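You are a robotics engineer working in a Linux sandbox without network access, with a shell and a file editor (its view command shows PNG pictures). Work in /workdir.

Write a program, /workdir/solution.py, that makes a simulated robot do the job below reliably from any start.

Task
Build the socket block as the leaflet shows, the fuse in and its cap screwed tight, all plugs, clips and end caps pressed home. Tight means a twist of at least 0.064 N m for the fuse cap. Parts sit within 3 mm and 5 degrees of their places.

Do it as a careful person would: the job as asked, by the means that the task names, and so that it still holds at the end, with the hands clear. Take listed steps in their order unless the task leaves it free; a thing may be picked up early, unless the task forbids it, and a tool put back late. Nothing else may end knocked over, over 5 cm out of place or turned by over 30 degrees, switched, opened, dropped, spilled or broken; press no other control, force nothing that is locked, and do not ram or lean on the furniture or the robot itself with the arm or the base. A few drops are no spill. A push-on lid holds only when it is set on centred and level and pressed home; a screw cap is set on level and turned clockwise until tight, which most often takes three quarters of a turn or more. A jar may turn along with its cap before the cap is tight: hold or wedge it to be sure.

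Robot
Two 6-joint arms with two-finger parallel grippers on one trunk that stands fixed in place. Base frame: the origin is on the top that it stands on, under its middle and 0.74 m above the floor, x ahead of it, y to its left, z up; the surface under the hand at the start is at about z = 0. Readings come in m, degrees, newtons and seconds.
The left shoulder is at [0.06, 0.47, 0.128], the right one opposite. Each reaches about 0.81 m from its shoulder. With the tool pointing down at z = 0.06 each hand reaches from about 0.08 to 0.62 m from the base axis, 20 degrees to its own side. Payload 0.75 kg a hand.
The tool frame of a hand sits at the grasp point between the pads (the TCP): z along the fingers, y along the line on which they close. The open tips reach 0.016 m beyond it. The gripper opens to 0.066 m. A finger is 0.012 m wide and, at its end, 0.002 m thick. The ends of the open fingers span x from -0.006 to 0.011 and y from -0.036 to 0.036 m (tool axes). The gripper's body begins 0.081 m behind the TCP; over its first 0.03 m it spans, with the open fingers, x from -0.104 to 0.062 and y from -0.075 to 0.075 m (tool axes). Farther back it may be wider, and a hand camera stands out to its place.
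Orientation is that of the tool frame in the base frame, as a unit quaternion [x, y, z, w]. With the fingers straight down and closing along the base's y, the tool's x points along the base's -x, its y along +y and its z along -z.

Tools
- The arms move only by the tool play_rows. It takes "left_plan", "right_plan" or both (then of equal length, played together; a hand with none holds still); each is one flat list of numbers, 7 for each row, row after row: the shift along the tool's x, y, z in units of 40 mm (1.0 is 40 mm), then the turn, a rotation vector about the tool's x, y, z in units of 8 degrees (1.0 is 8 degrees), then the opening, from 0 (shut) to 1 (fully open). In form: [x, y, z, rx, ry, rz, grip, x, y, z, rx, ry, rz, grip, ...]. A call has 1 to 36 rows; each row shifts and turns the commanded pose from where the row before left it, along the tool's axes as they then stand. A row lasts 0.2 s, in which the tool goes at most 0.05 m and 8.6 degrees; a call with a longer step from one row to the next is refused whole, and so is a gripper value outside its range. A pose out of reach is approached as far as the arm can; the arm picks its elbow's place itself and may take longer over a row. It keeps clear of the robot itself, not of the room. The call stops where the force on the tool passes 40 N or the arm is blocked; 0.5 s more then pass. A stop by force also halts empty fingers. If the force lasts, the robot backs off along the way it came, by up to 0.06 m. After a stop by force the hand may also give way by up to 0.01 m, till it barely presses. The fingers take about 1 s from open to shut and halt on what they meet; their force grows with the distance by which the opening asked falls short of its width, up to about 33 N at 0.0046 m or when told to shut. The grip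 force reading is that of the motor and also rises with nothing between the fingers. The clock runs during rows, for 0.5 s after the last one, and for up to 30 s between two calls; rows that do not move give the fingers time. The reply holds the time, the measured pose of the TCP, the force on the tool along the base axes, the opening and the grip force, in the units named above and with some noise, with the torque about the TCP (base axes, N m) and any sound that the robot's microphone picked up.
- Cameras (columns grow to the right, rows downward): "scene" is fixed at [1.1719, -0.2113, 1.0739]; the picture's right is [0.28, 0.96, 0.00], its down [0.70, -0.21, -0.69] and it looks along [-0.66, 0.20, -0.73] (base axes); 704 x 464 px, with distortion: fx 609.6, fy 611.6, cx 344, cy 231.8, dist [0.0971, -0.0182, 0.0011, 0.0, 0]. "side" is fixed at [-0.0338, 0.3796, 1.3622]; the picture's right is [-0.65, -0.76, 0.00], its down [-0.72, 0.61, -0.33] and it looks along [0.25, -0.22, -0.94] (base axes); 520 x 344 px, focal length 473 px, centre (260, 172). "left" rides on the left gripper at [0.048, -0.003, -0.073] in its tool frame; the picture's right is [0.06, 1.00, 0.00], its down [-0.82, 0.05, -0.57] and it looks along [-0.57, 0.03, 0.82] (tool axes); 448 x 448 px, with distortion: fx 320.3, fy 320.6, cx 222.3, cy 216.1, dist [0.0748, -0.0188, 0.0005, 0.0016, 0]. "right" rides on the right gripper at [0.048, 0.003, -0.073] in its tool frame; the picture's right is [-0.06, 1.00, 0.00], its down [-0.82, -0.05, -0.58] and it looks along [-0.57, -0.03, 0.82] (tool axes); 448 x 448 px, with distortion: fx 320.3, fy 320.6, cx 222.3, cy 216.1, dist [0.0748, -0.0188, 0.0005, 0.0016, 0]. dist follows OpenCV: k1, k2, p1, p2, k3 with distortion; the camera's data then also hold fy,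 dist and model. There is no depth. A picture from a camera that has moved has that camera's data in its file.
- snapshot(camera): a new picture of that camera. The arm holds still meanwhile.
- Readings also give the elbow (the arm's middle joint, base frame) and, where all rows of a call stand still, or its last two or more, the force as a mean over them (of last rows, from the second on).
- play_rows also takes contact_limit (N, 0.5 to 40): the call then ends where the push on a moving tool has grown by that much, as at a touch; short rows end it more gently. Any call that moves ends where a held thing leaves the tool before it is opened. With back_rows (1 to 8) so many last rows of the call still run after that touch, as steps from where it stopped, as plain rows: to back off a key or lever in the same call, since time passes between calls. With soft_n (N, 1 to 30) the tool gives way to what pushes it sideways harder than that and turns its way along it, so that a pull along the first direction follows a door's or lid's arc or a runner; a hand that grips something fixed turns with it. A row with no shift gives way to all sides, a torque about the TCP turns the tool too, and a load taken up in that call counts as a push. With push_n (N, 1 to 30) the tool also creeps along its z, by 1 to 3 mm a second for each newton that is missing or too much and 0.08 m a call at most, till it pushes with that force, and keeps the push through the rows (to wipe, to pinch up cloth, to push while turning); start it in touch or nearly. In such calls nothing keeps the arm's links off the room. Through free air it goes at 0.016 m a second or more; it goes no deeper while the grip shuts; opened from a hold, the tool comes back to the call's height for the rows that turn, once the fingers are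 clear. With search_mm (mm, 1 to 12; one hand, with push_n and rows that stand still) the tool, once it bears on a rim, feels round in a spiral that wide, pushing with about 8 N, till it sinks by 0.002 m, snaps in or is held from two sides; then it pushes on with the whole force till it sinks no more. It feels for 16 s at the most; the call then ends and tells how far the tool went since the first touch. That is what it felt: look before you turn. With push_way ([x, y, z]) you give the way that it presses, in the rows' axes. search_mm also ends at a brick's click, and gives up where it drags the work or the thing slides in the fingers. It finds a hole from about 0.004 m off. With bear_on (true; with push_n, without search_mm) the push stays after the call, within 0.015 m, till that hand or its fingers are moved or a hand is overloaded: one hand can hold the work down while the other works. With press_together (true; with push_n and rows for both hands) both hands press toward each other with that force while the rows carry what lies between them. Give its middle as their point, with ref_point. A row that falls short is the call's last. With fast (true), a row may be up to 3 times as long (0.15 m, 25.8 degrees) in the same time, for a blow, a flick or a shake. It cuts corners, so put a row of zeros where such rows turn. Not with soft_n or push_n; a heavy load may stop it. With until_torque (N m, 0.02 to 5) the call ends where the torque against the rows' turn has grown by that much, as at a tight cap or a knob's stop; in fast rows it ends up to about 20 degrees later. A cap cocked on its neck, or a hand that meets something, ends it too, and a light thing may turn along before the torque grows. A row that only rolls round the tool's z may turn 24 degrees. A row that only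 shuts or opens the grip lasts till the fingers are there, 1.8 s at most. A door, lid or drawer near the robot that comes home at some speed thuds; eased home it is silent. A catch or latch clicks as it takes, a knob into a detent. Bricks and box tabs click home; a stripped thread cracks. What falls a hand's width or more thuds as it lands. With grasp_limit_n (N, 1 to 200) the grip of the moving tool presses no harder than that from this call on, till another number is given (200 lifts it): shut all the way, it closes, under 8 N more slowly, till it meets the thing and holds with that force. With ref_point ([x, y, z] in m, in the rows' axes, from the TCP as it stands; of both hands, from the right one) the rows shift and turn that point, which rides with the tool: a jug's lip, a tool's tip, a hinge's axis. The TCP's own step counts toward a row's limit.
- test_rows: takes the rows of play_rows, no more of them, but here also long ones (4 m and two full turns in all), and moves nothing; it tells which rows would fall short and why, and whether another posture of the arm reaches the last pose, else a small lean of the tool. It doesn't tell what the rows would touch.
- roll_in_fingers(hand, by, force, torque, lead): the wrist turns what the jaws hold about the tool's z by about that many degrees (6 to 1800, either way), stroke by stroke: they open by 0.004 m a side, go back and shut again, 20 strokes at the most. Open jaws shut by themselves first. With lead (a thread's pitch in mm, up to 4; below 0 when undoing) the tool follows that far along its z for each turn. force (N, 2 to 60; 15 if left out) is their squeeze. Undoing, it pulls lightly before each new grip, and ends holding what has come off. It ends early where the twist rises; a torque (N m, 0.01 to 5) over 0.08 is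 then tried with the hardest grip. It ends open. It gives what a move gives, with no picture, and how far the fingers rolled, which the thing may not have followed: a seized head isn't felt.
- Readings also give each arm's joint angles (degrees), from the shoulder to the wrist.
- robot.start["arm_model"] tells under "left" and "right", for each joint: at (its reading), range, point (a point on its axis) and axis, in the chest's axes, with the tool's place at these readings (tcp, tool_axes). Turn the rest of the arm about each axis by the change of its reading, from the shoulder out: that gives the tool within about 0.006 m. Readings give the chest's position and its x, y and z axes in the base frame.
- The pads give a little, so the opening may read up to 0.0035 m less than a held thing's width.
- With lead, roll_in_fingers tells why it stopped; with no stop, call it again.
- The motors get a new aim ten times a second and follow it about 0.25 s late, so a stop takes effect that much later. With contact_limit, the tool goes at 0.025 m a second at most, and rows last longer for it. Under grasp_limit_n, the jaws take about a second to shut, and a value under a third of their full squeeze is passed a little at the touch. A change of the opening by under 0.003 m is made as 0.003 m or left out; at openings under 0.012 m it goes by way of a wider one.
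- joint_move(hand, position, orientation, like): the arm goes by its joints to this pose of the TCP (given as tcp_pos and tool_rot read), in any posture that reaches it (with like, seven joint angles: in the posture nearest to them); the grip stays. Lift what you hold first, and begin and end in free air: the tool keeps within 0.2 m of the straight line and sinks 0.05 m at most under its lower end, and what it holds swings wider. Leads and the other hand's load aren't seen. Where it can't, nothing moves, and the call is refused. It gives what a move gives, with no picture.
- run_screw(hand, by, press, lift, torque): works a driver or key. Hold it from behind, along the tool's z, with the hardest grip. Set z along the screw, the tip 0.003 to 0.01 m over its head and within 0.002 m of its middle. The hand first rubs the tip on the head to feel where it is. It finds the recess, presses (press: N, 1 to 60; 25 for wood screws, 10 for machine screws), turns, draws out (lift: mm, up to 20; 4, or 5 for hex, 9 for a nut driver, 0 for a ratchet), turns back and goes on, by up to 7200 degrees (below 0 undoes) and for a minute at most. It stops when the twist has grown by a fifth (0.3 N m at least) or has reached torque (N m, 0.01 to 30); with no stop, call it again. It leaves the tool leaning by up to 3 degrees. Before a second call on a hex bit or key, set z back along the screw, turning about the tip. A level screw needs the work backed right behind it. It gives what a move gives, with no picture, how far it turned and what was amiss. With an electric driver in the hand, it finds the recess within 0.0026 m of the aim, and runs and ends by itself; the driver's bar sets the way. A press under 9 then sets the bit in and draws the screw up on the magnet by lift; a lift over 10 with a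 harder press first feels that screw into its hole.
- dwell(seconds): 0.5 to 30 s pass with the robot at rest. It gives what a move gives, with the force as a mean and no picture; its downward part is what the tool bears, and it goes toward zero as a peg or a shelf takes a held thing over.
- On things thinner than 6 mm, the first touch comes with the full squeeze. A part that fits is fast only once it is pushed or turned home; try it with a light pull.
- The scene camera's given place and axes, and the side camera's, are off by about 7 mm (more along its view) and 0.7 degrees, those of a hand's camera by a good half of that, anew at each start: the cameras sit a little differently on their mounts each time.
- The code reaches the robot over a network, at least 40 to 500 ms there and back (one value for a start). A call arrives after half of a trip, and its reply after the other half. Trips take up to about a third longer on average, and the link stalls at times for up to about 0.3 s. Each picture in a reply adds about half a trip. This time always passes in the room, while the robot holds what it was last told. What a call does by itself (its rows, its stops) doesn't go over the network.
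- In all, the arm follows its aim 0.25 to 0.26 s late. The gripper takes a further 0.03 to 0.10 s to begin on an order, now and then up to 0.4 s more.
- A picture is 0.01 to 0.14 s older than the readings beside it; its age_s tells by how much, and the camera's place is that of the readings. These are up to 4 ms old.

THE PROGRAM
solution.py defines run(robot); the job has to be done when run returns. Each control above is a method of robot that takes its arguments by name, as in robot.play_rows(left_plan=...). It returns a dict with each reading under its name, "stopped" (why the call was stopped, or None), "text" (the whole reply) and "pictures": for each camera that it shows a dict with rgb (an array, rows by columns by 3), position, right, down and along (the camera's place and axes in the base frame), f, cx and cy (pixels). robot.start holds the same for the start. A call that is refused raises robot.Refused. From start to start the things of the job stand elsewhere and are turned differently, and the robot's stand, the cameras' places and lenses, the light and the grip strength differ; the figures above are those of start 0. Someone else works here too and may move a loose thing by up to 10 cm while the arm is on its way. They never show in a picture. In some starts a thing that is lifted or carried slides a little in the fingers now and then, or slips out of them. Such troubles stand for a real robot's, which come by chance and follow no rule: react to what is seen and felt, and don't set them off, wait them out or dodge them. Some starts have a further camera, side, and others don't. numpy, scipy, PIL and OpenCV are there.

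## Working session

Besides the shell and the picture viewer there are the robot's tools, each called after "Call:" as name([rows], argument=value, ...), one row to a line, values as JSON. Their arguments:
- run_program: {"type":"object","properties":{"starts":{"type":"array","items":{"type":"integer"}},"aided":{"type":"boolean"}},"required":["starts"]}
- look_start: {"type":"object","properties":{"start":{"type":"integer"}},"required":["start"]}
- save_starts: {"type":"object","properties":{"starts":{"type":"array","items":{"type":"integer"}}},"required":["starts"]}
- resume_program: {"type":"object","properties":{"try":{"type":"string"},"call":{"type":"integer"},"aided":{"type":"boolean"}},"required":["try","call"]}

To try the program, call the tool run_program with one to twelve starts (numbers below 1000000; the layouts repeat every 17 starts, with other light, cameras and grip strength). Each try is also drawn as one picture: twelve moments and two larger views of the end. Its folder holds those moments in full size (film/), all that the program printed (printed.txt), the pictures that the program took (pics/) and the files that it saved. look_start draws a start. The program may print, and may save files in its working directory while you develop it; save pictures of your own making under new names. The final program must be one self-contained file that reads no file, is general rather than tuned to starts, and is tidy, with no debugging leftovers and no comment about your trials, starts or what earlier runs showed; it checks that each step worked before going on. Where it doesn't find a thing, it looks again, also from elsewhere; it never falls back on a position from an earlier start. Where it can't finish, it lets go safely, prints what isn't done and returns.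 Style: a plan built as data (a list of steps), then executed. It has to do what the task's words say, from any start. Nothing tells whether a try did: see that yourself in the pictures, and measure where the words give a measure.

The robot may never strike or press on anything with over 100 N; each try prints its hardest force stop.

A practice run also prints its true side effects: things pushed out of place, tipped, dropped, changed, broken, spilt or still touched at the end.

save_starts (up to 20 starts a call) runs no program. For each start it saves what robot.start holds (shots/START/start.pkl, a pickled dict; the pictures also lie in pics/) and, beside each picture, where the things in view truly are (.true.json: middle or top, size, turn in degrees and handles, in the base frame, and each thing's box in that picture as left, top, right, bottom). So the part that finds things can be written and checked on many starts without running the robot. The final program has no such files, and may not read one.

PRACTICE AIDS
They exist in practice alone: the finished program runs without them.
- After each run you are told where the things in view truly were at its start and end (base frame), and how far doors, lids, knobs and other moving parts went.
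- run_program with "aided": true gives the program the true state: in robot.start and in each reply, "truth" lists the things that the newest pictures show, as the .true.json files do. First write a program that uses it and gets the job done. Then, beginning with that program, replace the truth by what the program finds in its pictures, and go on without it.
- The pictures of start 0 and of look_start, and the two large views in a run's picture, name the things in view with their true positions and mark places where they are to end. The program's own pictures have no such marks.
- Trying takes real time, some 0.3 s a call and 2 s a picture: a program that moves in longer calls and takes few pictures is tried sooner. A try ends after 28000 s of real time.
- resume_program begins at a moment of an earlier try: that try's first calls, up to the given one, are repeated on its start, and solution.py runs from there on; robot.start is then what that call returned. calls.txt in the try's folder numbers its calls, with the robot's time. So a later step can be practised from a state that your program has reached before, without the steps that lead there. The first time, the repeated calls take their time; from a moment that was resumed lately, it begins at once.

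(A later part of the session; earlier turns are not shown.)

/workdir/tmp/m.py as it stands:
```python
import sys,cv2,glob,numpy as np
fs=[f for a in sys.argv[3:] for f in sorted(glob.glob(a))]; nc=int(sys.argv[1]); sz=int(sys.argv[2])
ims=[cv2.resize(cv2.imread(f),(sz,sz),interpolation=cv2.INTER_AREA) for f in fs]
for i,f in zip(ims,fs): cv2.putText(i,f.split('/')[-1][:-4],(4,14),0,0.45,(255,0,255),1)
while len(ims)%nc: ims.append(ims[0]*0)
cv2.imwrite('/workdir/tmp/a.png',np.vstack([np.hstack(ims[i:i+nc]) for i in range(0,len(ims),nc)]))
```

```bash
cd /workdir && cat src/g_find.py
```

```text
# ---------------------------------------------------------------- finding parts

# A tint is (log red/green, log blue/green, log brightness) in a picture that is balanced on the board's wood.
# A colour runs through three tints, from shade to glare, with a spread in hue and one in brightness.
COLOURS = {
    "table": ((-0.1, -0.12, 4.8), (-0.1, -0.11, 5.1), (-0.1, -0.11, 5.25), 0.03, 0.12),
    "board": ((0.24, -0.31, 4.5), (0.23, -0.32, 4.84), (0.22, -0.32, 4.95), 0.03, 0.12),
    "pine": ((0.27, -0.49, 4.12), (0.19, -0.39, 5.08), (0.13, -0.28, 5.3), 0.03, 0.12),
    "metal": ((0.03, -0.05, 4.7), (0, 0, 5.4), (-0.06, 0.09, 5.66), 0.03, 0.12),
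    "seam": ((-0.1, -0.11, 4.9), (0.2, -0.3, 4.8), (0.02, -0.04, 5.3), 0.04, 0.25),
    "black": ((0.19, -0.24, 3.56), (0, 0, 4.17), (0.02, -0.02, 4.54), 0.035, 0.2),
    "grey": ((0.07, -0.09, 4.14), (0.02, -0.04, 4.7), (-0.01, 0, 5.12), 0.03, 0.12),
    "white": ((0.08, -0.12, 4.86), (0.01, -0.04, 5.4), (-0.02, 0, 5.55), 0.03, 0.12),
    "cream": ((0.11, -0.24, 4.71), (0.04, -0.14, 5.35), (0.02, -0.1, 5.45), 0.03, 0.2),
    "red": ((1.01, -0.38, 4.04), (0.89, -0.11, 4.8), (0.35, -0.05, 5.11), 0.05, 0.15),
    "blue": ((-0.16, 0.28, 3.99), (-0.42, 0.43, 4.77), (-0.09, 0.18, 5.05), 0.035, 0.17),
    "green": ((-0.38, -0.49, 3.94), (-0.48, -0.36, 4.74), (-0.17, -0.17, 5.1), 0.04, 0.13),
    "yellow": ((0.22, -1.58, 4.69), (0.17, -1.12, 4.96), (0.14, -0.7, 5.16), 0.035, 0.25),
    "orange": ((0.74, -1.17, 3.86), (0.54, -0.65, 4.49), (0.42, -0.43, 4.9), 0.045, 0.3),
    "purple": ((0.31, 0.18, 4.2), (0.35, 0.52, 4.3), (0.24, 0.47, 4.9), 0.035, 0.16),
    "pink": ((0.56, 0, 4.5), (0.6, 0.13, 4.75), (0.42, 0.16, 5.3), 0.035, 0.14),
    "teal": ((-0.8, -0.08, 4.2), (-0.7, 0, 4.8), (-0.35, -0.01, 5.05), 0.04, 0.16),
}
GROUNDS = ("table", "board", "pine", "metal", "seam")
SEAM, CLUTTER = 4, 5
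# The tint that stands in for a pixel that is too bright for the camera.
BURNT = np.array([0.015, -0.07, 5.43])
BINS = np.array([(-1.5, 0.03, 100), (-1.8, 0.03, 90), (2.8, 0.14, 21)])


def tints(rgb):
    rgb = rgb + 8
    return np.log(np.stack([rgb[..., 0] / rgb[..., 1], rgb[..., 2] / rgb[..., 1], rgb.mean(-1)], -1))


@functools.lru_cache(maxsize=None)
def density(colour):
    """How likely each bin is for a colour."""
    grid = np.stack(np.meshgrid(*(lo + step * (np.arange(n) + 0.5) for lo, step, n in BINS), indexing="ij"), -1).reshape(-1, 3)
    shade, plain, glare, hue, brightness = COLOURS[colour]
    sigmas, total = np.array([hue, hue, brightness]), 0
    for mean in [*np.linspace(shade, plain, 5), *np.linspace(plain, glare, 5)]:
        d2 = (((grid - mean) / sigmas) ** 2).sum(1)
        total = total + (1 + d2 / 8) ** -5.5 + 0.015 * (1 + d2 / 48) ** -5.5
    return (0.1 * total / sigmas.prod()).astype(np.float32)


@functools.lru_cache(maxsize=None)
def evidence_table(colour):
    """From -1 to 1 for each ground and bin: how much a pixel speaks for a part of this colour."""
    own = density(colour)
    rest = 0.15 * np.max([density(c) for c in COLOURS if c != colour and c not in GROUNDS], axis=0) + 1.0
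    table, board, pine, metal, seam = (density(ground) for ground in GROUNDS)
    rows = []
    for behind in (table, board + 0.1 * pine, pine + 0.1 * board, metal, seam + 0.3 * (table + board + pine)):
        rows.append((own - 2 * behind - 0.4 * rest) / (own + 2 * behind + rest))
    return np.array(rows + [np.minimum(rows[0], 0.2) * 0.5], np.float32)


def silhouette(view, solid, mask, value):
    """Paints a solid's outline into the mask."""
    points = solid.points
    if norm(solid.hi - solid.lo) > 120:
        points = np.concatenate([np.linspace(a, b, 12) for a, b in itertools.combinations(points, 2)])
    pixels, depth = view.project(points)
    pixels = pixels[depth > 12]
    if len(pixels) > 2:
        cv2.fillConvexPoly(mask, cv2.convexHull(np.round(np.clip(pixels, -2000, 2000) * 4).astype(np.int32)), value, cv2.LINE_8, 2)


def paint(view, rail, clutter, white):
    """Notes for each pixel what lies behind it on the bare bench, and its balanced colour; returns the balance."""
    ground = np.full((view.height, view.width), CLUTTER, np.uint8)
    layers = {0: [TABLE], 1: BOARD.solids[:1], 2: BOARD.solids[1:], 3: [s.at(rail) for s in RAIL.solids], CLUTTER: clutter}
    for kind, solids in layers.items():
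        for solid in solids:
            silhouette(view, solid, ground, kind)
    sample = view.image[::4, ::4][((ground == 1) & (view.free > 0))[::4, ::4]]
    if len(sample):
        ratios = np.log((sample[:, :2] + 8) / (sample[:, 1:] + 8))
        sample = sample[((ratios > 0.03) & (ratios < 0.7)).all(1)]
    if len(sample) > 60:
        wood = np.median(sample, axis=0)
        share = 1.0 if white is None else len(sample) / (len(sample) + 1500)
        white = wood if white is None else wood ** share * white ** (1 - share)
    if white is not None:
        view.balance = np.float32((150, 118, 84) / white)
        burnt = view.image[..., :2].min(-1) > 248
        ground[burnt & ((ground == 0) | (ground == 2)) & (view.balance[1] < 0.86)] = CLUTTER
        tint = np.where(burnt[..., None], BURNT, tints(view.image * view.balance))
        index = np.clip((tint - BINS[:, 0]) / BINS[:, 1], 0, BINS[:, 2] - 1).astype(int)
        view.bins = np.ravel_multi_index(tuple(np.moveaxis(index, -1, 0)), tuple(BINS[:, 2].astype(int))).astype(np.int32)
    view.ground = np.where((cv2.morphologyEx(ground, cv2.MORPH_GRADIENT, np.ones((3, 3))) > 0) & (ground != CLUTTER), SEAM, ground)
    return white


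class Evidence:
    """What a view says of one colour, leaving out what known bodies explain."""

    def __init__(self, view, colour, known=()):
        self.view, self.colour = view, colour
        self.open = view.free.copy()
        for shape, T in (*known, *view.blockers):
            for solid in shape.solids:
                silhouette(view, solid.at(T), self.open, 0)
        self.map = evidence_table(colour)[view.ground, view.bins] * (self.open > 0)

    def outline(self):
        """A copy of the view whose picture is the evidence."""
        view = copy.copy(self.view)
        view.image = cv2.merge([cv2.GaussianBlur(100 * (1 + evidence_table(self.colour)[view.ground, view.bins]), (0, 0), 1.0)] * 3)
        return view

    def seen(self, point, radius):
        """The share of a ball round the point that the picture shows."""
        ring = point + radius * np.array([(0, 0, 0), (1, 0, 0), (-1, 0, 0), (0, 1, 0), (0, -1, 0)]) @ self.view.pose[:3, :3].T
        pixels, depth = self.view.project(ring)
        return float((self.view.shows(pixels) & (depth > 30)).mean())

    def cover(self, shape, T):
        """The sum of evidence within the body's outline, and the outline's area, in square millimetres."""
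        mask = np.zeros(self.map.shape, np.uint8)
        for solid in shape.solids:
            silhouette(self.view, solid.at(T), mask, 1)
        scale = (self.view.project(T[:3, 3])[1] / self.view.f[0]) ** 2
        return scale * float(self.map[mask > 0].sum()), scale * float((mask & self.open).sum())


SEARCH = np.stack(np.meshgrid(np.arange(-280, 330, 4.0), np.arange(-540, 552, 4.0), (8, 18, 30, 46, 75), indexing="ij"), -1)


def likely_spots(kind, evidences, count):
    """Places where several pictures agree on the part's colour, the strongest first."""
    total, weight = np.zeros(SEARCH.shape[:3], np.float32), np.zeros(SEARCH.shape[:3], np.float32)
    radius = 0.5 * np.sort(kind.half)[:2].mean()
    for e in evidences:
        if e.view.spots is None:
            pixels, depth = e.view.project(SEARCH)
            index = np.flatnonzero(e.view.shows(pixels) & (depth > 50) & (depth < 480))
            usual = float(np.median(np.r_[depth.ravel()[index], 300]))
            e.view.spots = index.astype(np.int32), pixels.reshape(-1, 2)[index].astype(np.float32), usual
        index, pixels, depth = e.view.spots
        if len(index):
            blurred = cv2.GaussianBlur(np.dstack([e.map, e.open.astype(np.float32)]), (0, 0), radius * e.view.f[0] / depth)
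            values = e.view.sample(pixels, blurred)
            total.ravel()[index] += values[:, 0]
            weight.ravel()[index] += values[:, 1]
    merit = total / (weight + 1.0)
    flat, spots = merit.max(2), []
    for _ in range(count):
        i, j = np.unravel_index(flat.argmax(), flat.shape)
        if flat[i, j] < -0.05 + 0.15 * bool(spots):
            break
        spots.append(SEARCH[i, j, merit[i, j].argmax()])
        cv2.circle(flat, (int(j), int(i)), int((kind.half.max() + 8) / 4), -1, -1)
    return spots


def clearest(evidences, point, radius, count):
    """The pictures that show a place best, from differing sides."""
    rated = [(e.seen(point, radius) ** 2 / norm(e.view.pose[:3, 3] - point), e, unit(e.view.pose[:3, 3] - point)) for e in evidences]
    rated, chosen = [r for r in rated if r[0] > 0.3 / 600], []
    while rated and len(chosen) < count:
        best = max(rated, key=lambda r: r[0] * min([1] + [0.3 + 2 * norm(r[2] - c[2]) for c in chosen]))
        chosen.append(best)
        rated = [r for r in rated if r is not best]
    return [c[1] for c in chosen]


@functools.lru_cache(maxsize=None)
def box_attitudes():
    """Orientations of a box that differ in outline, and which of them lie flat on a face."""
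    ups = [(EX, True), (EY, True), (EZ, True)]
    for k in np.arange(40) + 0.5:
        z, a = k / 40, np.pi * (k * 0.618 % 1)
        ups.append((np.array([np.sqrt(1 - z * z) * np.cos(a), np.sqrt(1 - z * z) * np.sin(a), z]), False))
    for (a, b), tilt in itertools.product(itertools.permutations(np.eye(3), 2), (14, 30)):
        ups.append((np.cos(np.radians(tilt)) * a + np.sin(np.radians(tilt)) * b, False))
    found = [(rot(EZ, yaw) @ axes(up, (0.3, 0.5, 0.8)).T, flat)
             for up, flat in ups for yaw in (range(0, 180, 10) if flat else range(0, 360, 20))]
    return np.array([f[0] for f in found]), np.array([f[1] for f in found])


def rough_poses(kind, evidences, spot, count):
    """Poses of the part's body near a spot whose outlines best cover its colour in the pictures."""
    turns, flat = box_attitudes()
    pitch = max(1.2, norm(kind.half) / 11)
    inner, outer = int(norm(kind.half) / pitch) + 1, 9
    cells = pitch * np.array(list(itertools.product(range(-inner, inner + 1), repeat=2)), np.float32)
    offsets = pitch * np.array(list(itertools.product(range(-5, 6), range(-5, 6), range(-5, 6))))
    total = np.zeros((len(turns), len(offsets)), np.float32)
    for e in evidences:
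        frame = axes(spot - e.view.pose[:3, 3], EY)
        line = pitch * np.arange(-inner - outer, inner + outer + 1)
        plane = spot + line[:, None, None] * frame[:, 0] + line[None, :, None] * frame[:, 1]
        pixels, depth = e.view.project(plane)
        patch = e.view.sample(pixels, cv2.GaussianBlur(e.map, (0, 0), 0.4 * pitch * e.view.f[0] / depth.mean()))
        windows = np.lib.stride_tricks.sliding_window_view(patch, (2 * inner + 1,) * 2).reshape(-1, len(cells))
        edges = (frame.T @ turns)[:, :2] * kind.half
        normals = np.stack([-edges[:, 1], edges[:, 0]], -1)
        widths = np.abs(normals @ edges).sum(2) + 1e-6
        inside = (np.abs((normals / widths[:, :, None]).astype(np.float32) @ cells.T) <= 1).all(1)
        i, j = np.clip(np.round(offsets @ frame[:, :2] / pitch).astype(int) + outer, 0, 2 * outer).T
        total += (inside.astype(np.float32) @ windows.T)[:, i * (2 * outer + 1) + j]
    lowest = spot[2] + offsets[:, 2] - (np.abs(turns[:, 2]) @ kind.half)[:, None]
    total = np.where(lowest > -pitch, total * np.where(flat, 1.04, 1.0)[:, None], -np.inf)
    merits, poses = total.max(1), []
    for k in np.argsort(-merits)[:150]:
        boxy = turns[k] * kind.half ** 2 @ turns[k].T
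        if all(norm(boxy - other) > 0.12 * norm(kind.half) ** 2 * max(np.ptp(kind.half) / kind.half.max(), 0.1) for other, _ in poses):
            poses.append((boxy, pose(turns[k], spot + offsets[total[k].argmax()])))
        if len(poses) == count:
            break
    return [T for _, T in poses]


LOOSE, FLAT = spread(5, 5, 5, 10, 10, 10), spread(5, 5, 0.1, 0.1, 0.1, 10)
SURE = 10


def mark_contrast(kind, T, view, blockers):
    """How much brighter the bright points of the part's mark are than the dark ones, or 0 where they do not show."""
    points, eye = apply(T, kind.mark.reshape(-1, 3)), view.pose[:3, 3]
    pixels = view.project(points)[0]
    facing = unit(eye - points[0]) @ T[:3, 2] * np.sign(kind.mark[0, 0, 2])
    if facing < 0.3 or not view.shows(pixels).all() or hidden(points, eye, blockers).any():
        return 0.0
    mark, opposite = view.sample(pixels).reshape(2, -1).mean(1) + 8
    return float(np.clip(np.log(mark / opposite) - 0.15 * kind.is_round, -0.3, 0.3))


class Sighting:
    """A pose of a part, fitted to pictures and rated by them."""

    def __init__(self, kind, T, evidences, blockers, spans=(3, 2), cov=LOOSE):
        self.kind, self.node = kind, Node(T, cov)
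        fit([(e.view, Node(e.view.pose), kind.shape, self.node) for e in evidences], spans, blockers)
        self.T = self.node.T
        covers = np.array([e.cover(kind.shape, self.T) for e in evidences])
        self.fill = 0.4 if kind.colour == "metal" else covers[:, 0].sum() / max(covers[:, 1].sum(), 1)
        self.edges = self.node.share
        self.quality = self.fill + 2 * self.edges
        self.merit = self.node.support - 0.4 * self.node.expected + 0.04 * covers[:, 0].sum()
        if kind.mark is not None:
            self.merit += 60 * sum(mark_contrast(kind, self.T, e.view, blockers) for e in evidences)


def outlined(kind, T, evidences, blockers):
    """The pose at which the part's body best follows the border of its colour."""
    node = Node(T, LOOSE)
    fit([(e.outline(), Node(e.view.pose), kind.hull, node) for e in evidences], (6, 4, 3), blockers)
    return node


def nearby(kind, T, evidences, blockers):
    """The best pose for a part that may have shifted by some millimetres from T."""
    starts = [shift(x, y) @ T for x, y in itertools.product((0, -3, 3), repeat=2)]
    return max((Sighting(kind, start, evidences, blockers, (6, 4, 3, 2)) for start in starts), key=lambda s: s.merit).T


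def resting(kind, T):
    """The pose at which the part lies flat on the board or the table, if that is near T."""
    k = np.abs(T[2, :3]).argmax()
    up = T[:3, k] * np.sign(T[2, k])
    level = min((0.0, BOARD_TOP), key=lambda z: abs(z + kind.half[k] - T[2, 3]))
    if angle_between(up, EZ) < 12 and abs(level + kind.half[k] - T[2, 3]) < 4:
        return pose(rotv(unit(np.cross(up, EZ)) * angle_between(up, EZ)) @ T[:3, :3], (*T[:2, 3], level + kind.half[k]))
    return None


def refined(kind, T, evidences, blockers, spans=(3, 2)):
    """A sighting near T; one that lies flat is preferred where it explains the pictures as well."""
    free = Sighting(kind, T, evidences, blockers, spans)
    flat = resting(kind, free.T)
    if flat is not None:
        flat = Sighting(kind, flat, evidences, blockers, spans, FLAT)
        if flat.merit > free.merit - 0.03 * free.node.expected:
            return flat
    return free


def weigh(kind, merits):
    """The best of the ways round that a part may lie, and its lead over each way as counted from it."""
    best, ways = int(np.argmax(merits)), kind.lookalikes
    others = [next((m for m, S in zip(merits, ways) if kind.agree(ways[best] @ R, S)), -np.inf) for R in ways]
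    return best, np.minimum(merits[best] - np.array(others), 2 * SURE)


def is_sure(leads):
    return np.min(leads[1:], initial=np.inf) >= SURE


def identify(kind, T, evidences, blockers, leads=0):
    """The likeliest way round that the part lies in this place, given the leads of T over the other ways so far."""
    tries = [Sighting(kind, T @ pose(R), evidences, blockers, (4, 3) if np.abs(np.abs(R) @ kind.half - kind.half).max() > 1 else (3,))
             if not kind.stands or R[2, 2] > 0 or abs(T[2, 2]) < 0.8 else None for R in kind.lookalikes]
    best, leads = weigh(kind, np.array([s.merit if s else -np.inf for s in tries]) - leads)
    found = refined(kind, tries[best].T, evidences, blockers)
    found.leads = leads
    return found


def examine(kind, evidences, spot, blockers):
    """The best sighting of a part near a spot."""
    chosen = clearest(evidences, spot, norm(kind.half), 5)
    if len(chosen) < 2:
        return None
    nodes = [outlined(kind, T, chosen, blockers) for T in rough_poses(kind, chosen, spot, 4)]
    best = max(nodes, key=lambda n: sum(e.cover(kind.hull, n.T)[0] for e in chosen) * (0.5 + n.share))
    return identify(kind, best.T, chosen, blockers)


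def fuse_likeness(views, centres, axis):
    """From 0 to 1: how much the pictures show, at each of the centres, a short pale rod or the top of one that stands."""
    stands = abs(axis[2]) > 0.8
    if stands:
        inner, across = np.tile(16 * axis * np.sign(axis[2]), (4, 1)), np.array([rot(EZ, a) @ EX for a in (0, 45, 90, 135)])
    else:
        inner, across = np.outer((-13, -6, 0, 6, 13, -20.5, 20.5), axis), unit(np.cross(axis, EZ))
    probes = np.stack([inner, inner - 5.7 * across, inner + 5.7 * across], 1)
    total, count = np.zeros(len(centres)), np.full(len(centres), 0.5)
    for view in views:
        seen = np.flatnonzero(view.shows(view.project(centres)[0]))
        if len(seen):
            rgb = view.sample(view.project(centres[seen, None, None] + probes)[0])
            ridge = np.minimum(2.5 * np.linalg.norm(rgb[:, :, :1] - rgb[:, :, 1:], axis=-1).min(-1) / (rgb.mean((2, 3)) + 60), 1)
            form = 0.7 * ridge.mean(1) ** 2 if stands else ridge[:, :5].mean(1) - 0.7 * ridge[:, 5:].mean(1)
            total[seen] += form * paleness(view, rgb[:, 1:4, 0].mean(1))
            count[seen] += 1
    return total / count


def paleness(view, rgb):
    return np.exp(-0.5 * ((tints(view.balance * rgb)[:, :2] - (0.02, -0.06)) ** 2).sum(1) / 0.09 ** 2)


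def fuse_guesses(views, solids):
    """Poses in which the fuse may lie or stand on the solids or the table, the likeliest first."""
    plane = np.stack(np.meshgrid(np.arange(-280, 330, 2.0), np.arange(-540, 552, 2.0), 0), -1).reshape(-1, 3)
    levels = (plane + z * EZ for z in np.arange(3, 70, 2.5))
    places = np.concatenate([level[np.abs(clearance(level, solids, 7) - 3.5) < 1.8] for level in levels])
    guesses = []
    for rise, top, count, ways in ((0, 0, 8, [rot(EZ, a) @ EX for a in range(0, 180, 15)]), (13, 29, 40, [EZ])):
        pixels = (view.project(places + top * EZ)[0] for view in views)
        votes = sum(view.shows(p) * np.sign(paleness(view, view.sample(p)) - 0.2) for view, p in zip(views, pixels))
        centres = places[votes > 1] + rise * EZ
        for axis in ways:
            merits = fuse_likeness(views, centres, axis)
            guesses += [(merits[k], pose(axes(axis, (1, 1, 1)), centres[k])) for k in np.argsort(-merits)[:count]]
    return [T for _, T in sorted(guesses, key=lambda guess: -guess[0])]


def search_fuse(kind, views, known):
    """The best sighting of the fuse, which is too thin to be found by its colour, or None."""
    blockers = [*known, (BOARD, np.eye(4)), (RAIL, np.eye(4))]
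    solids, evidences = [solid.at(T) for shape, T in blockers for solid in shape.solids], [Evidence(view, kind.colour) for view in views]
    labels = [apply(T, np.array([0, y, 22])) for shape, T in known for y in (-17, 17)]
    found = []

    def possible(T, taken):
        core = apply(T, np.outer(np.linspace(-13, 13, 7), EZ))
        return clearance(core, solids).min() > 0.5 and all(norm(T[:3, 3] - place) > 6 for place in labels + taken)

    def sighted(T, blockers, spans):
        chosen = clearest(evidences, T[:3, 3], 16, 5)
        if len(chosen) > 1:
            sighting = Sighting(kind, T, chosen, blockers, spans)
            sighting.quality = 2 * sighting.edges + fuse_likeness(views, sighting.T[None, :3, 3], sighting.T[:3, 2])[0] - 0.5
            yield sighting

    for T in fuse_guesses(views, solids):
        if len(found) < 14 and possible(T, [s.T[:3, 3] for s in found if s.quality < 1.1]):
            found += [s for s in sighted(T, (), (4, 3, 2)) if possible(s.T, [])]
    for T in [FUSE_STORED] + [T @ FUSE_SEATED for shape, T in known if shape is KINDS["switch module"].shape]:
        found += [s for s in sighted(T, blockers, (3, 2)) if norm(gap(T, s.T)[:2]) < 2]
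    return max(found, key=lambda s: s.quality, default=None)


def search(kind, views, known):
    """The best sighting of a part that is none of the known bodies, or None."""
    if kind is KINDS["fuse"]:
        return search_fuse(kind, views, known)
    evidences = [Evidence(view, kind.colour, known) for view in views]
    best = None
    for spot in likely_spots(kind, evidences, 4):
        found = examine(kind, evidences, spot, [*known, (BOARD, np.eye(4))])
        if found and (best is None or found.quality > best.quality):
            best = found
        if best and best.quality > 2.1:
            break
    return best
```

```bash
cd /workdir && cat src/j_hands.py
```

```text
# ---------------------------------------------------------------- handling parts

SNUG = spread(0.8, 0.8, 0.5, 0.7, 0.7, 1.2)
PAD_GIVE = 0.7
HELD, SLID = spread(1.2, 0.6, 1.0, 0.4, 1.2, 0.4), spread(4, 0.6, 4, 0.5, 8, 0.5)
# Where a fit of a grasp starts: its spread, its penalty, and its shifts and its pitch in the tool's frame.
GRIP_GUESSES = [(HELD, 0, x, 0, 0) for x in (0, 2, -2)] + [(SLID, 4, *start) for start in (
    (0, 0, 0), (4, 0, 0), (-4, 0, 0), (0, 5, 0), (0, -4, 0), (0, 0, 12), (0, 0, -12))]
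# The ways in which a part may have slid or swivelled farther than that.
ASKEW = [shift(x, 0, z) for x, z in ((0, 10), (0, 17), (9, 0), (-9, 0), (8, 9), (-8, 9))] + [
    shift(PAD_MIDDLE, 0, 10) @ turn(EY, pitch) @ shift(-PAD_MIDDLE, 0, -10) for pitch in (-80, -60, -40, -25, 25, 40, 60, 80)]


class Hands(Cell):
    """Finds, takes, passes and leaves parts."""

    def watcher(self, point):
        return self.arms[int(point[1] < self.calibration.base[1, 3])]

    def circle(self, point, distance, asides):
        """Yields a growing list of pictures of a place, taken from these sides."""
        arm = self.watcher(point)
        self.park(arm.partner)
        bearing = heading(apply(self.calibration.base, arm.chain.shoulder) - point)
        views = []
        for aside in asides:
            view = self.look(arm, point, distance, bearing + aside)
            if view is not None:
                views.append(self.develop(self.locate(view)))
                yield views

    def look_round(self, point, distance, asides):
        views = list(self.circle(point, distance, asides))
        return views[-1] if views else []

    def evidence(self, part, views):
        """What the pictures say of a part, and what may hide it."""
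        known = self.bodies([part])
        return [Evidence(view, part.kind.colour, known) for view in views], [*known, (BOARD, np.eye(4)), (RAIL, self.rail)]

    def confirm(self, part):
        """Looks closely at where a loose part should be; returns whether it is there."""
        found = None
        for views in self.circle(part.T[:3, 3], 190, (-50, 50, 150, -130)):
            if len(views) > 1:
                evidences, blockers = self.evidence(part, views)
                T = nearby(part.kind, part.T, evidences, blockers)
                found = identify(part.kind, T, evidences, blockers, np.minimum(part.leads, 1.3 * SURE))
                if found.quality < 1.9:
                    other = search(part.kind, views, self.bodies([part]))
                    found = other if other and other.quality > found.quality + 0.1 else found
                log("confirm", part.name, gap(found.T, part.T), found)
                if found.quality < 1.2 or found.quality > 1.9 and is_sure(found.leads):
                    break
        shots("confirm", views, [(part.kind.shape, found.T)])
        if found is None or found.quality < 1.45:
            return False
        part.T, part.leads = found.T, found.leads
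        return True

    def observe(self, part):
        """Brings the pose of a loose part up to date, and searches for it if it is gone."""
        if part.T is not None:
            if self.confirm(part):
                return
            part.lose(part.T)
        if part.last is not None:
            views = self.look_round(part.last * (1, 1, 0), 330, (-70, 70, 180))
            found = search(part.kind, views, self.bodies())
            log("wide look", part.name, found)
            part.T = found.T if found and found.quality > 1.3 else None
            if part.T is not None and self.confirm(part):
                return
        self.find_loose()
        if part.T is None or not self.confirm(part):
            raise Trouble(f"the {part.name} is nowhere to be seen")

    def find_loose(self):
        """Surveys the table for all that is not in its place yet; a fuse that nobody has touched is left in its holder."""
        loose = [part for part in self.parts if not part.placed and part.T is not FUSE_STORED]
        for part in loose:
            part.T, part.leads = None, 0 * part.leads
        self.find_all(loose, self.survey())

    def carry(self, arm, T):
        """Takes the part in the hand to a pose through free air."""
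        self.travel(arm, arm.solve(T @ arm.held.grasp))

    def fit_in_hand(self, part, P, tool, views, guesses=GRIP_GUESSES):
        """The merit and the node of the best pose near P for a part between the fingers of the tool."""
        pad, into_world = (tool @ PAD)[:3, 3], np.kron(np.eye(2), tool[:3, :3])
        blockers, rated = self.bodies([part]), []
        for cov, penalty, x, z, pitch in guesses:
            start = tool @ moved(inv(tool) @ P, np.array([x, 0, z, 0, pitch, 0]))
            node = Node(start, carried(into_world @ cov @ into_world.T, pad, P[:3, 3]), P)
            fit([(view, Node(view.pose), part.kind.shape, node) for view in views], (10, 7, 4, 2) if penalty else (6, 4, 3, 2), blockers)
            error = gap(node.T, P)
            merit = node.support - 0.4 * node.expected - 0.5 * error @ node.info @ error - penalty
            if part.kind.mark is not None:
                merit += 60 * sum(mark_contrast(part.kind, node.T, view, blockers) for view in views)
            rated.append((merit, node))
        return max(rated, key=lambda pair: pair[0])

    def fit_ways(self, arm, P, tool, views):
        """Fits near P each way round that the jaws' width and earlier pictures leave in doubt; returns the best fit and its leads."""
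        part, kind = arm.held, arm.held.kind
        misfit = np.abs([width_of(kind, R.T @ part.grasp[:3, :3]) - PAD_GIVE - arm.width for R in kind.lookalikes])
        leads = part.leads + 7 * np.maximum(misfit - misfit.min() - 0.3, 0)
        fits = [self.fit_in_hand(part, P @ pose(R), tool, views) if lead < leads.min() + SURE else None
                for R, lead in zip(kind.lookalikes, leads)]
        best, leads = weigh(kind, np.array([(pair or fits[leads.argmin()])[0] for pair in fits]) - leads)
        return fits[best], leads

    def inspect(self, arm, views, exact=False):
        """Fits the grasp to pictures, the first from the hand's own camera.

        Unless it is to be exact, a grasp is only changed where the part has clearly slid.
        """
        part, kind = arm.held, arm.held.kind
        tool = views[0].pose @ inv(arm.mount)
        P = tool @ inv(part.grasp)
        (merit, node), leads = self.fit_ways(arm, P, tool, views)
        if node.share < 0.62:
            evidences = self.evidence(part, views)[0]
            fits = [(merit + 4, node), *(self.fit_in_hand(part, tool @ S @ inv(tool) @ P, tool, views, GRIP_GUESSES[3:8]) for S in ASKEW)]
            likeliest = max(fits, key=lambda pair: pair[0] + 0.04 * sum(e.cover(kind.shape, pair[1].T)[0] for e in evidences))[1]
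            if likeliest is not node:
                (_, node), leads = self.fit_ways(arm, likeliest.T, tool, views)
        part.leads = leads
        change = gap(node.T, P)
        if exact or max(norm(change[:3]), norm(change[3:])) > 3:
            part.grasp = inv(node.T) @ (arm.tool if exact else tool)
        log("inspect", len(views), part.name, gap(inv(tool) @ node.T, inv(tool) @ P), f"share {node.share:.2f} of {node.expected:.0f}", f"lead {np.min(part.leads[1:], initial=99):.0f}", f"width {arm.width:.1f}", *[getattr(v, "node", "") for v in views])
        shots("inspect", views, [(kind.shape, node.T)])

    def check_grasp(self, arm):
        """Raises if the hand's camera shows that the part has slid in the fingers."""
        part, grasp, view = arm.held, arm.held.grasp, arm.snap()
        view.pose = arm.tool @ arm.mount
        self.inspect(arm, [self.develop(view)])
        if part.grasp is not grasp:
            raise Slip(f"the {part.name} has slid in the {arm.hand} hand")

    def watch(self, arm):
        """Pictures of the part in this hand from its own camera and, where it finds a place, from the other."""
        other, shape, P = arm.partner, arm.held.kind.shape, arm.load
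        own = unit(P[:3, 3] - (arm.tool @ arm.mount)[:3, 3])
        blockers, rated = [(shape, P), (Hand(arm.width), arm.tool), *self.bodies([arm.held])], []
        for distance in (190, 260, 330):
            for q in self.sights(other, P[:3, 3] - 10 * EZ, distance, (10, 22, 34, 46, 58))[0]:
                eye = (other.place(q) @ other.mount)[:3, 3]
                points, weight, _ = shape.facing(apply(inv(P), eye))
                shown = weight @ ~hidden(apply(P, points), eye, blockers) / weight.sum()
                rated.append((0.5 * posture_cost(q) + 3 * (own @ unit(P[:3, 3] - eye)) ** 2 - 4 * shown + distance / 100, q))
        side = self.look_from(other, [q for _, q in sorted(rated, key=lambda pair: pair[0])])
        sides = [] if side is None else [self.develop(self.locate(side))]
        return [self.glance(arm), *sides]

    def glance(self, arm):
        return self.develop(self.locate(arm.snap()))

    def sweep_for(self, arm, part, T, width):
        """How far beyond the part's sides the fingers had best open at this pose of the tool."""
        solids = self.obstacles(arm, [part])
        for sweep in (7.0, 5.5, 4.0, 3.2):
            if room_of(T[None], np.array([width]), sweep, solids, False)[0] > 0.45 * sweep:
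                return min(sweep, (OPEN - width) / 2)
        return NARROW

    def close_on(self, arm, part, P, grasp, sweep):
        """Slips the open fingers over a part at pose P and shuts them; returns the grasp."""
        T, width = P @ grasp, width_of(part.kind, grasp)
        body = apply(inv(grasp), part.kind.skin)
        reach = max(TIP + 3 - body[np.abs(body[:, 0] - PAD_MIDDLE) < 12, 2].min(), 6)
        mouth, past = T @ shift(z=-reach), T @ shift(z=min(8 - reach, 0))
        arm.follow(arm.line(mouth, 20))
        if arm.settle(mouth, min(0.3 * sweep, 1.0), slack=1 + 2 * np.abs(T[:3, 2])) and arm.ease(past, 2.2) and arm.ease(T, 1.0):
            arm.settle(T, 2.5, 3)
        error = gap(T, arm.tool)
        log("at grasp", part.name, error, "sweep", sweep, f"width {arm.width:.1f}")
        if norm(error[:3]) < 3.5:
            arm.grip(0)
            log("closed", f"{arm.width:.1f} of {width:.1f}", gap(T, arm.tool))
            if -3.5 < arm.width - width < min(0.1 * width, 2.5):
                return pinched(part.kind, inv(P) @ arm.tool)
            if part.T is not None and arm.width < 0.75 * width:
                part.lose(P)
            arm.grip(width + 2 * sweep)
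        part.failures.append(grasp)
        self.withdraw(arm)
        raise Trouble(f"the {arm.hand} hand did not get the {part.name}")

    def withdraw(self, arm, distance=45):
        arm.follow(arm.line(arm.tool @ shift(z=-distance), 12))

    def take(self, arm, part, grasp):
        """Shuts the fingers on a resting part."""
        self.park(arm.partner)
        T, width = part.T @ grasp, gape(part.kind, grasp)
        sweep = self.sweep_for(arm, part, T, width)
        arm.opening = max(width + 2 * sweep, 12.5)
        self.travel(arm, next(q for q in (arm.solve(T @ shift(z=-back)) for back in (55, 45, 35, 0)) if not np.isnan(q).any()), 2)
        view = self.glance(arm)
        found = Sighting(part.kind, part.T, *self.evidence(part, [view]), cov=SNUG)
        log("before grasp", part.name, gap(found.T, part.T), found, view.node)
        shots("before", [view], [(part.kind.shape, found.T)])
        if found.quality < 1.0 and found.edges < 0.68 and found.node.expected > 12:
            raise Trouble(f"the {part.name} is no longer where it was")
        part.grasp = self.close_on(arm, part, found.T, grasp, sweep)
        part.last, part.T, arm.held = part.T[:3, 3], None, part

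    def pick(self, arm, part, grasp):
        self.take(arm, part, grasp)
        for rise in (max(25, 75 - apply(arm.load, part.kind.skin)[:, 2].min()), part.kind.tip + 22):
            if not np.isnan(arm.solve(shift(z=rise) @ arm.tool)).any():
                break
        arm.follow(arm.line(shift(z=rise) @ arm.tool, 10), 1)
        self.inspect(arm, [self.glance(arm)])

    def release(self, arm):
        """Opens the fingers and draws them off the part."""
        part = arm.held
        part.T = arm.load
        arm.grip(arm.width + 1 + 2 * self.sweep_for(arm, part, arm.tool, width_of(part.kind, part.grasp)))
        arm.held = None
        self.withdraw(arm)

    def lower(self, arm, T, height=12):
        """Sets the part in the hand down at a pose."""
        self.carry(arm, shift(z=height + 18) @ T)
        self.inspect(arm, [self.glance(arm)])
        T = T @ arm.held.grasp
        arm.follow(arm.line(shift(z=2.5) @ T, 12))
        arm.settle(shift(z=2.5) @ T, 0.6, slack=(1, 1, 2.5))
        for force in (0, 2, 4):
            if force == 0 or gap(arm.tool, T)[2] > 0.5:
                arm.follow(arm.line(shift(z=-0.5) @ T), force=-force * EZ)
        log("lowered", arm.held.name, gap(arm.tool, T))

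    def put(self, arm, T):
        part = arm.held
        self.park(arm.partner)
        self.lower(arm, T)
        self.release(arm)
        flat = resting(part.kind, part.T)
        part.T = part.T if flat is None else flat

    def meet(self, holder, place, T):
        """Brings the held part to a place in the air, and the other tool to the pose T in the part's frame."""
        other = holder.partner
        self.park(other)
        self.carry(holder, place)
        self.inspect(holder, [self.glance(holder)])
        self.travel(other, other.solve(holder.load @ T), 2)
        return self.glance(other)

    def hand_over(self, giver, grasp, place):
        taker, part = giver.partner, giver.held
        width = width_of(part.kind, grasp)
        taker.opening = min(width + 2 * (NARROW + 2), OPEN)
        view = self.meet(giver, place, grasp @ shift(z=-60))
        expected = giver.load
        offsets = (np.zeros(3), *3 * view.pose[:3, :2].T, *-3 * view.pose[:3, :2].T)
        tries = [Node(shift(*offset) @ expected, spread(2, 2, 2, 1.2, 1.2, 1.2), expected) for offset in offsets]
        for node in tries:
            fit([(view, Node(view.pose), part.kind.shape, node)], (6, 4, 3, 2))
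        seen = max(tries, key=lambda n: n.support - 0.4 * n.expected - norm(gap(n.T, expected)[:3]))
        log("hand over", part.name, gap(seen.T, expected), f"share {seen.share:.2f} of {seen.expected:.0f}", view.node, [round(float(n.share), 2) for n in tries])
        shots("pass", [view], [(part.kind.shape, seen.T)])
        correction = inv(expected) @ seen.T if seen.share > 0.45 else np.eye(4)
        self.close_on(taker, part, expected @ correction, grasp, NARROW + 2)
        grasp = pinched(part.kind, inv(giver.load @ correction) @ taker.tool)
        giver.grip(giver.width + 1 + 2 * (NARROW + 1))
        part.grasp, giver.held, taker.held = grasp, None, part
        self.withdraw(giver, 55)
        self.park(giver)
        self.inspect(taker, [self.glance(taker)])

    def holder(self, part):
        return next((arm for arm in self.arms if arm.held is part), None)

    def set_aside(self, arm):
        """Puts the part in the hand down as it hangs, on a free place of the table."""
        part, solids = arm.held, self.obstacles()
        self.park(arm.partner)
        height = arm.load[2, 3] - apply(arm.load, part.kind.skin)[:, 2].min()
        places = np.array([pose(rot(EZ, yaw) @ arm.load[:3, :3], (x, y, height + level + 1)) for x, level in ((-160, 0), (-78, BOARD_TOP))
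                           for y in range(-300, 301, 50) for yaw in range(0, 360, 30)])
        q = arm.solve(places @ part.grasp)
        cost = posture_cost(q) + posture_cost(arm.solve(shift(z=30) @ places @ part.grasp)) + np.abs(places[:, 1, 3]) / 150
        cost += 0.2 * np.maximum(40 - clearance(places[:, :3, 3] + 30 * EZ, solids, 40), 0)
        for k in np.argsort(cost)[:60]:
            if np.isfinite(cost[k]) and self.room(arm, q[k], solids) > 0.5:
                self.lower(arm, places[k])
                self.release(arm)
                part.lose(part.T)
                return
        raise Trouble(f"no place to put the {part.name} down")

    def dislodge(self, part):
        """Gets a part out of a spot in which no hand can take it squarely."""
        cost, arm, grasp = Holds(self, part, slanting_grasps_of(part.kind), [part.T], CASUAL).direct()
        log("dislodge", part.name, cost, arm.hand)
        if not np.isfinite(cost):
            raise Trouble(f"no hand can take hold of the {part.name}")
        self.pick(arm, part, grasp)

    def fetch(self, part, goals, needs, later=None):
        """Gets the part into a hand in which it can go to one of the goals; returns that arm and that goal."""
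        for _ in range(9):
            if self.holder(part) is None:
                self.observe(part)
            moves = Planner(self, part, goals, needs, later).plan()[1]
            log("plan", part.name, [(what, arm.hand, round(angle_between((T @ G)[:3, 2], -EZ))) for what, arm, G, T in moves])
            if not moves and self.holder(part):
                self.set_aside(self.holder(part))
                continue
            if not moves:
                self.dislodge(part)
                continue
            what, arm, grasp, T = moves[0]
            if what == "fit":
                self.park(arm.partner)
                return arm, T
            if what == "pick":
                self.pick(arm, part, grasp)
            elif what == "put":
                self.put(arm, T)
            else:
                self.hand_over(arm, grasp, T)
        raise Trouble(f"the {part.name} does not come to lie right in a hand")
```

```bash
cd /workdir && ls runs/031_start57/v08[89]* runs/031_start57/v09* | tr '\n' ' '; python3 tmp/m.py 4 420 runs/031_start57/v0892_*confirm.jpg runs/031_start57/v0924_*confirm.jpg; cat src/h_cell.py
```

```text
runs/031_start57/v0882_5_measure.jpg runs/031_start57/v0882_6_measure.jpg runs/031_start57/v0892_0_confirm.jpg runs/031_start57/v0892_7_confirm.jpg runs/031_start57/v0892_8_confirm.jpg runs/031_start57/v0892_9_confirm.jpg runs/031_start57/v0898_1_measure.jpg runs/031_start57/v0898_2_measure.jpg runs/031_start57/v0907_3_confirm.jpg runs/031_start57/v0907_4_confirm.jpg runs/031_start57/v0907_5_confirm.jpg runs/031_start57/v0907_6_confirm.jpg runs/031_start57/v0914_7_measure.jpg runs/031_start57/v0914_8_measure.jpg runs/031_start57/v0924_0_confirm.jpg runs/031_start57/v0924_1_confirm.jpg runs/031_start57/v0924_2_confirm.jpg runs/031_start57/v0924_9_confirm.jpg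 runs/031_start57/v0933_3_measure.jpg runs/031_start57/v0933_4_measure.jpg runs/031_start57/v0947_5_measure.jpg runs/031_start57/v0947_6_measure.jpg runs/031_start57/v0961_7_measure.jpg runs/031_start57/v0961_8_measure.jpg runs/031_start57/v0975_0_measure.jpg runs/031_start57/v0975_9_measure.jpg runs/031_start57/v0989_1_measure.jpg runs/031_start57/v0989_2_measure.jpg 

# ---------------------------------------------------------------- the work cell: seeing and moving

# Where the left camera looks (x, y) and which way it faces; the right one mirrors that.
SURVEY = ((180, 420, 150), (120, 180, 120), (-120, 180, 90), (0, 180, 60), (-60, 300, 0), (-120, 90, 0), (0, 420, -60),
          (180, 420, -90), (-120, 420, -90), (60, 150, -90), (120, 300, -180))
RAIL_PLAY = np.array([1.6, 1.4, 0.6])


@functools.lru_cache(maxsize=None)
def gripper_skin(width, sweep=0.0):
    """Points on the gripper, and the room that each needs beyond the fingertips'."""
    solids = make_gripper(width, sweep)
    spacings = (4, 13, 4, 13, 22, 18, 40)
    skins = [solid.skin(spacing) for solid, spacing in zip(solids, spacings)]
    return np.concatenate(skins), np.concatenate([np.full(len(s), min(0.4 * (d - 4), 7)) for s, d in zip(skins, spacings)])


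class Part:
    """One part of the kit: T is its pose where it rests, grasp the tool's pose in its frame while it is held.

    leads tells how strongly the pictures so far speak against each other way round that it might lie.
    It is placed once it is in its slot, and fast once it is home there.
    """

    def __init__(self, name):
        self.name, self.kind = name, KINDS[name]
        self.T = self.grasp = self.last = self.carrier = self.place = None
        self.placed = self.fast = False
        self.leads = np.zeros(len(self.kind.lookalikes))
        self.failures, self.retries, self.turned = [], 0, 0

    @property
    def body(self):
        return self.kind.shape, self.T

    def solids(self):
        return [solid.at(self.T) for solid in self.kind.shape.solids]

    def lose(self, T):
        """Notes that the part was last at T and is no longer known to be anywhere."""
        self.last, self.T, self.leads = T[:3, 3], None, 0 * self.leads
        self.placed = self.fast = False


class Cell:
    """Both arms, and what is known of the table."""

    def __init__(self, robot):
        self.robot = robot
        self.calibration = Calibration(find_base(View(robot.start["pictures"]["scene"])))
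        self.arms = [Arm(robot, hand, self.calibration) for hand in HANDS]
        self.arms[0].partner, self.arms[1].partner = self.arms[::-1]
        self.rail = np.eye(4)
        self.parts, self.surveys = [], 0
        self.white = dict.fromkeys(HANDS)
        self.clutter = make_surroundings() + [solid.at(self.calibration.base) for solid in make_robot_feet()]

    def resting(self, but=()):
        return [part for part in self.parts if part.T is not None and part not in but]

    def obstacles(self, arm=None, but=()):
        """All that stands on the table, and the other arm if one is named."""
        solids = BOARD.solids + [solid.at(self.rail) for solid in RAIL.solids] + self.clutter
        return sum((part.solids() for part in self.resting(but)), solids + (arm.partner.solids() if arm else []))

    def bodies(self, but=()):
        """The parts, at rest or in a hand, as (shape, pose)."""
        held = [(arm.held.kind.shape, arm.load) for arm in self.arms if arm.held is not None and arm.held not in but]
        return [part.body for part in self.resting(but)] + held

    def room(self, arm, path, solids):
        """The clearance of the hand and its load at each of the joint angles."""
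        points, pad = gripper_skin(round(max(arm.width, arm.opening)))
        if arm.held is not None:
            load = apply(inv(arm.held.grasp), arm.held.kind.skin)
            points, pad = np.r_[points, load], np.r_[pad, np.zeros(len(load))]
        return np.where(arm.chain.allows(path), (clearance(apply(arm.place(path), points), solids) - pad).min(-1), -1)

    def detours(self, arm, tools, many):
        """Yields stops to go by between two poses of the tool, the plainest first."""
        yield []
        for lift in (25, 60, 110, 170):
            a, b = (arm.solve(shift(z=tools[:, 2, 3].max() + lift - T[2, 3]) @ T) for T in tools)
            yield from ([a], [b], [a, b])
        (a, b), rest = arm.solve(tools @ shift(z=-60)), self.rest(arm)
        yield from ([a], [b], [a, b], [rest], [a, rest], [rest, b], [a, rest, b])
        for steps in np.random.default_rng(0).uniform((-90, -90, 0), (90, 90, 150), (150 * many, 2, 3)):
            yield [arm.solve(shift(*step) @ T @ shift(z=-25)) for step, T in zip(steps, tools)]

    def route(self, arm, goal, margin=14, many=False):
        """Stops of a free way from the arm's joints to the goal's, or None."""
        solids = self.obstacles(arm)
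        ends = np.array([arm.q, goal])
        tools = arm.place(ends)
        wanted = np.minimum(self.room(arm, ends, solids) - 1, margin)
        for vias in self.detours(arm, tools, many):
            stops = [arm.q, *vias, goal]
            if not np.isnan(stops).any():
                path = arm.spaced(stops, 16, 7)
                away = np.linalg.norm(arm.place(path)[:, None, :3, 3] - tools[:, :3, 3], axis=2)
                if (self.room(arm, path, solids) > np.minimum((wanted + 0.15 * away).min(1), margin)).all():
                    return stops
        return None

    def travel(self, arm, goal, still=1):
        """Takes an arm to joint angles through free air; the other arm makes way if it can."""
        if np.isnan(goal).any():
            raise Trouble(f"the {arm.hand} arm does not reach")
        for _ in range(2):
            if arm.calls > 10:
                arm.regain_aim()
            stops, other = self.route(arm, goal), arm.partner
            if stops is None and not other.parked and other.held is None and self.route(other, self.rest(other)):
                self.park(other)
                stops = self.route(arm, goal)
            stops = stops or self.route(arm, goal, 14, True) or self.route(arm, goal, 5, True)
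            if stops is None:
                raise Trouble(f"no free way for the {arm.hand} arm")
            if arm.follow(arm.spaced(stops), still):
                raise Trouble(f"the {arm.hand} arm met something")
            if np.abs(arm.q - goal).max() < 4:
                return
            log("ADRIFT", arm.hand, arm.q - goal)
            arm.calls = np.inf
        raise Trouble(f"the {arm.hand} arm does not get where it is sent")

    def rest(self, arm):
        return np.array([-22.0 * arm.side, -88, 80, 0, 98, 0])

    def park(self, arm):
        if not arm.parked:
            self.travel(arm, self.rest(arm), 0)
            arm.parked = True

    def register(self, view, guess=None, wide=False):
        """Fits the picture's camera to the board and the rail, from what the readings lead one to expect."""
        node, H = self.calibration.camera(view.arm, view.q)
        blockers = self.bodies()
        if wide:
            guess = find_camera(view, node.T, node.cov, [(BOARD, np.eye(4)), (RAIL, self.rail)], blockers).T
        node.T = node.T if guess is None else guess
        node.rail = Node(self.rail, spread(0.4, 0.4, 0.01, 0.01, 0.01, 0.12))
        fit([(view, node, BOARD, Node(np.eye(4))), (view, node, RAIL, node.rail)], (6, 4, 3, 2), blockers)
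        error = gap(node.T, node.prior)
        node.surprise = float(np.sqrt(error @ node.info @ error))
        node.trusted = node.support > 25 and node.share > 0.45 and node.surprise < 6
        return node, H

    def recapture(self, view):
        """Registers a picture on the guess that the board has been pushed; None if that does not explain it."""
        cov = self.calibration.cov.copy()
        self.calibration.loosen(8, 1.0)
        node, H = self.register(view, wide=True)
        log("recapture", node, gap(node.T, node.prior))
        if node.trusted and node.share > 0.6:
            return node, H
        self.calibration.cov = cov
        return None

    def locate(self, view, guess=None):
        """Sets the picture's camera pose, and learns from it."""
        node, H = self.register(view)
        if guess is not None:
            node = max(node, self.register(view, guess)[0], key=lambda n: n.support * n.trusted)
        elif node.expected > 150 and not node.trusted:
            node, H = self.recapture(view) or (node, H)
        if node.trusted:
            self.calibration.learn(node, H)
        if node.trusted and guess is None and node.rail.share > 0.5:
            x, y, yaw = np.clip(gap(node.rail.T, np.eye(4))[[0, 1, 5]], -RAIL_PLAY, RAIL_PLAY)
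            self.rail = shift(x, y) @ turn(EZ, yaw)
        view.node, view.pose = node, node.T if node.trusted else node.prior
        return view

    def develop(self, view):
        self.white[view.arm.hand] = paint(view, self.rail, self.clutter, self.white[view.arm.hand])
        return view

    def calibrate(self, views):
        """Finds the arms' errors from pictures of which no camera pose is known yet, the clearest first."""
        found = [(view, self.register(view, wide=True)[0]) for view in views]
        found.sort(key=lambda pair: -pair[1].share * min(pair[1].support, 300))
        for view, node in found:
            self.locate(view, node.T)
        for _ in range(2):
            self.calibration.forget()
            for view, _ in found:
                self.locate(view, view.pose)

    def sights(self, arm, point, distance, leans):
        """Joint angles that show the point above the fingertips, with the ways that the camera faces and the tool's leans."""
        ray = apply(arm.mount, distance * unit(np.array([0, -0.28, 1])))
        bearings, leans = np.array(list(itertools.product(range(-180, 180, 10), leans))).T
        T = np.tile(np.eye(4), (len(leans), 1, 1))
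        T[:, :3, :3] = spins(2, bearings) @ spins(1, -leans) @ DOWN
        T[:, :3, 3] = point - T[:, :3, :3] @ ray
        q = arm.solve(T)
        reached = ~np.isnan(q).any(1)
        return q[reached], bearings[reached], leans[reached]

    def look_from(self, arm, choices):
        """A picture from the first of these joint angles that is free, or None."""
        solids = self.obstacles(arm)
        for q in itertools.islice((q for q in choices if self.room(arm, q, solids) > 14), 25):
            if self.route(arm, q) is not None:
                self.travel(arm, q, 2)
                return arm.snap()
        return None

    def look(self, arm, point, distance, bearing, lean=0):
        arm.opening = OPEN
        q, bearings, leans = self.sights(arm, np.asarray(point, float), distance, (0, 15, -15, 30, 45))
        return self.look_from(arm, q[np.argsort(np.abs(wrap(bearings - bearing)) + 3 * np.abs(leans - lean))])

    def survey(self):
        """Pictures of the whole table from both hands, each time from other sides."""
        views, aside = [], (0, 35, -35)[self.surveys % 3]
        self.surveys += 1
        for arm in self.arms:
            self.park(arm.partner)
            looks = [self.look(arm, (x, y * arm.side, BOARD_TOP), 340, (bearing + aside) * arm.side, -15) for x, y, bearing in SURVEY]
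            views += filter(None, looks)
            self.park(arm)
        self.calibrate(views)
        return [self.develop(view) for view in views]

    def find_all(self, parts, views):
        for part in parts:
            found = search(part.kind, views, self.bodies())
            part.T = found.T if found and found.quality > 1.3 else None
        for part in parts:
            if part.T is not None:
                known = self.bodies([part])
                evidences = clearest([Evidence(view, part.kind.colour, known) for view in views], part.T[:3, 3], norm(part.kind.half), 8)
                part.T = identify(part.kind, part.T, evidences, [*known, (BOARD, np.eye(4))]).T
```

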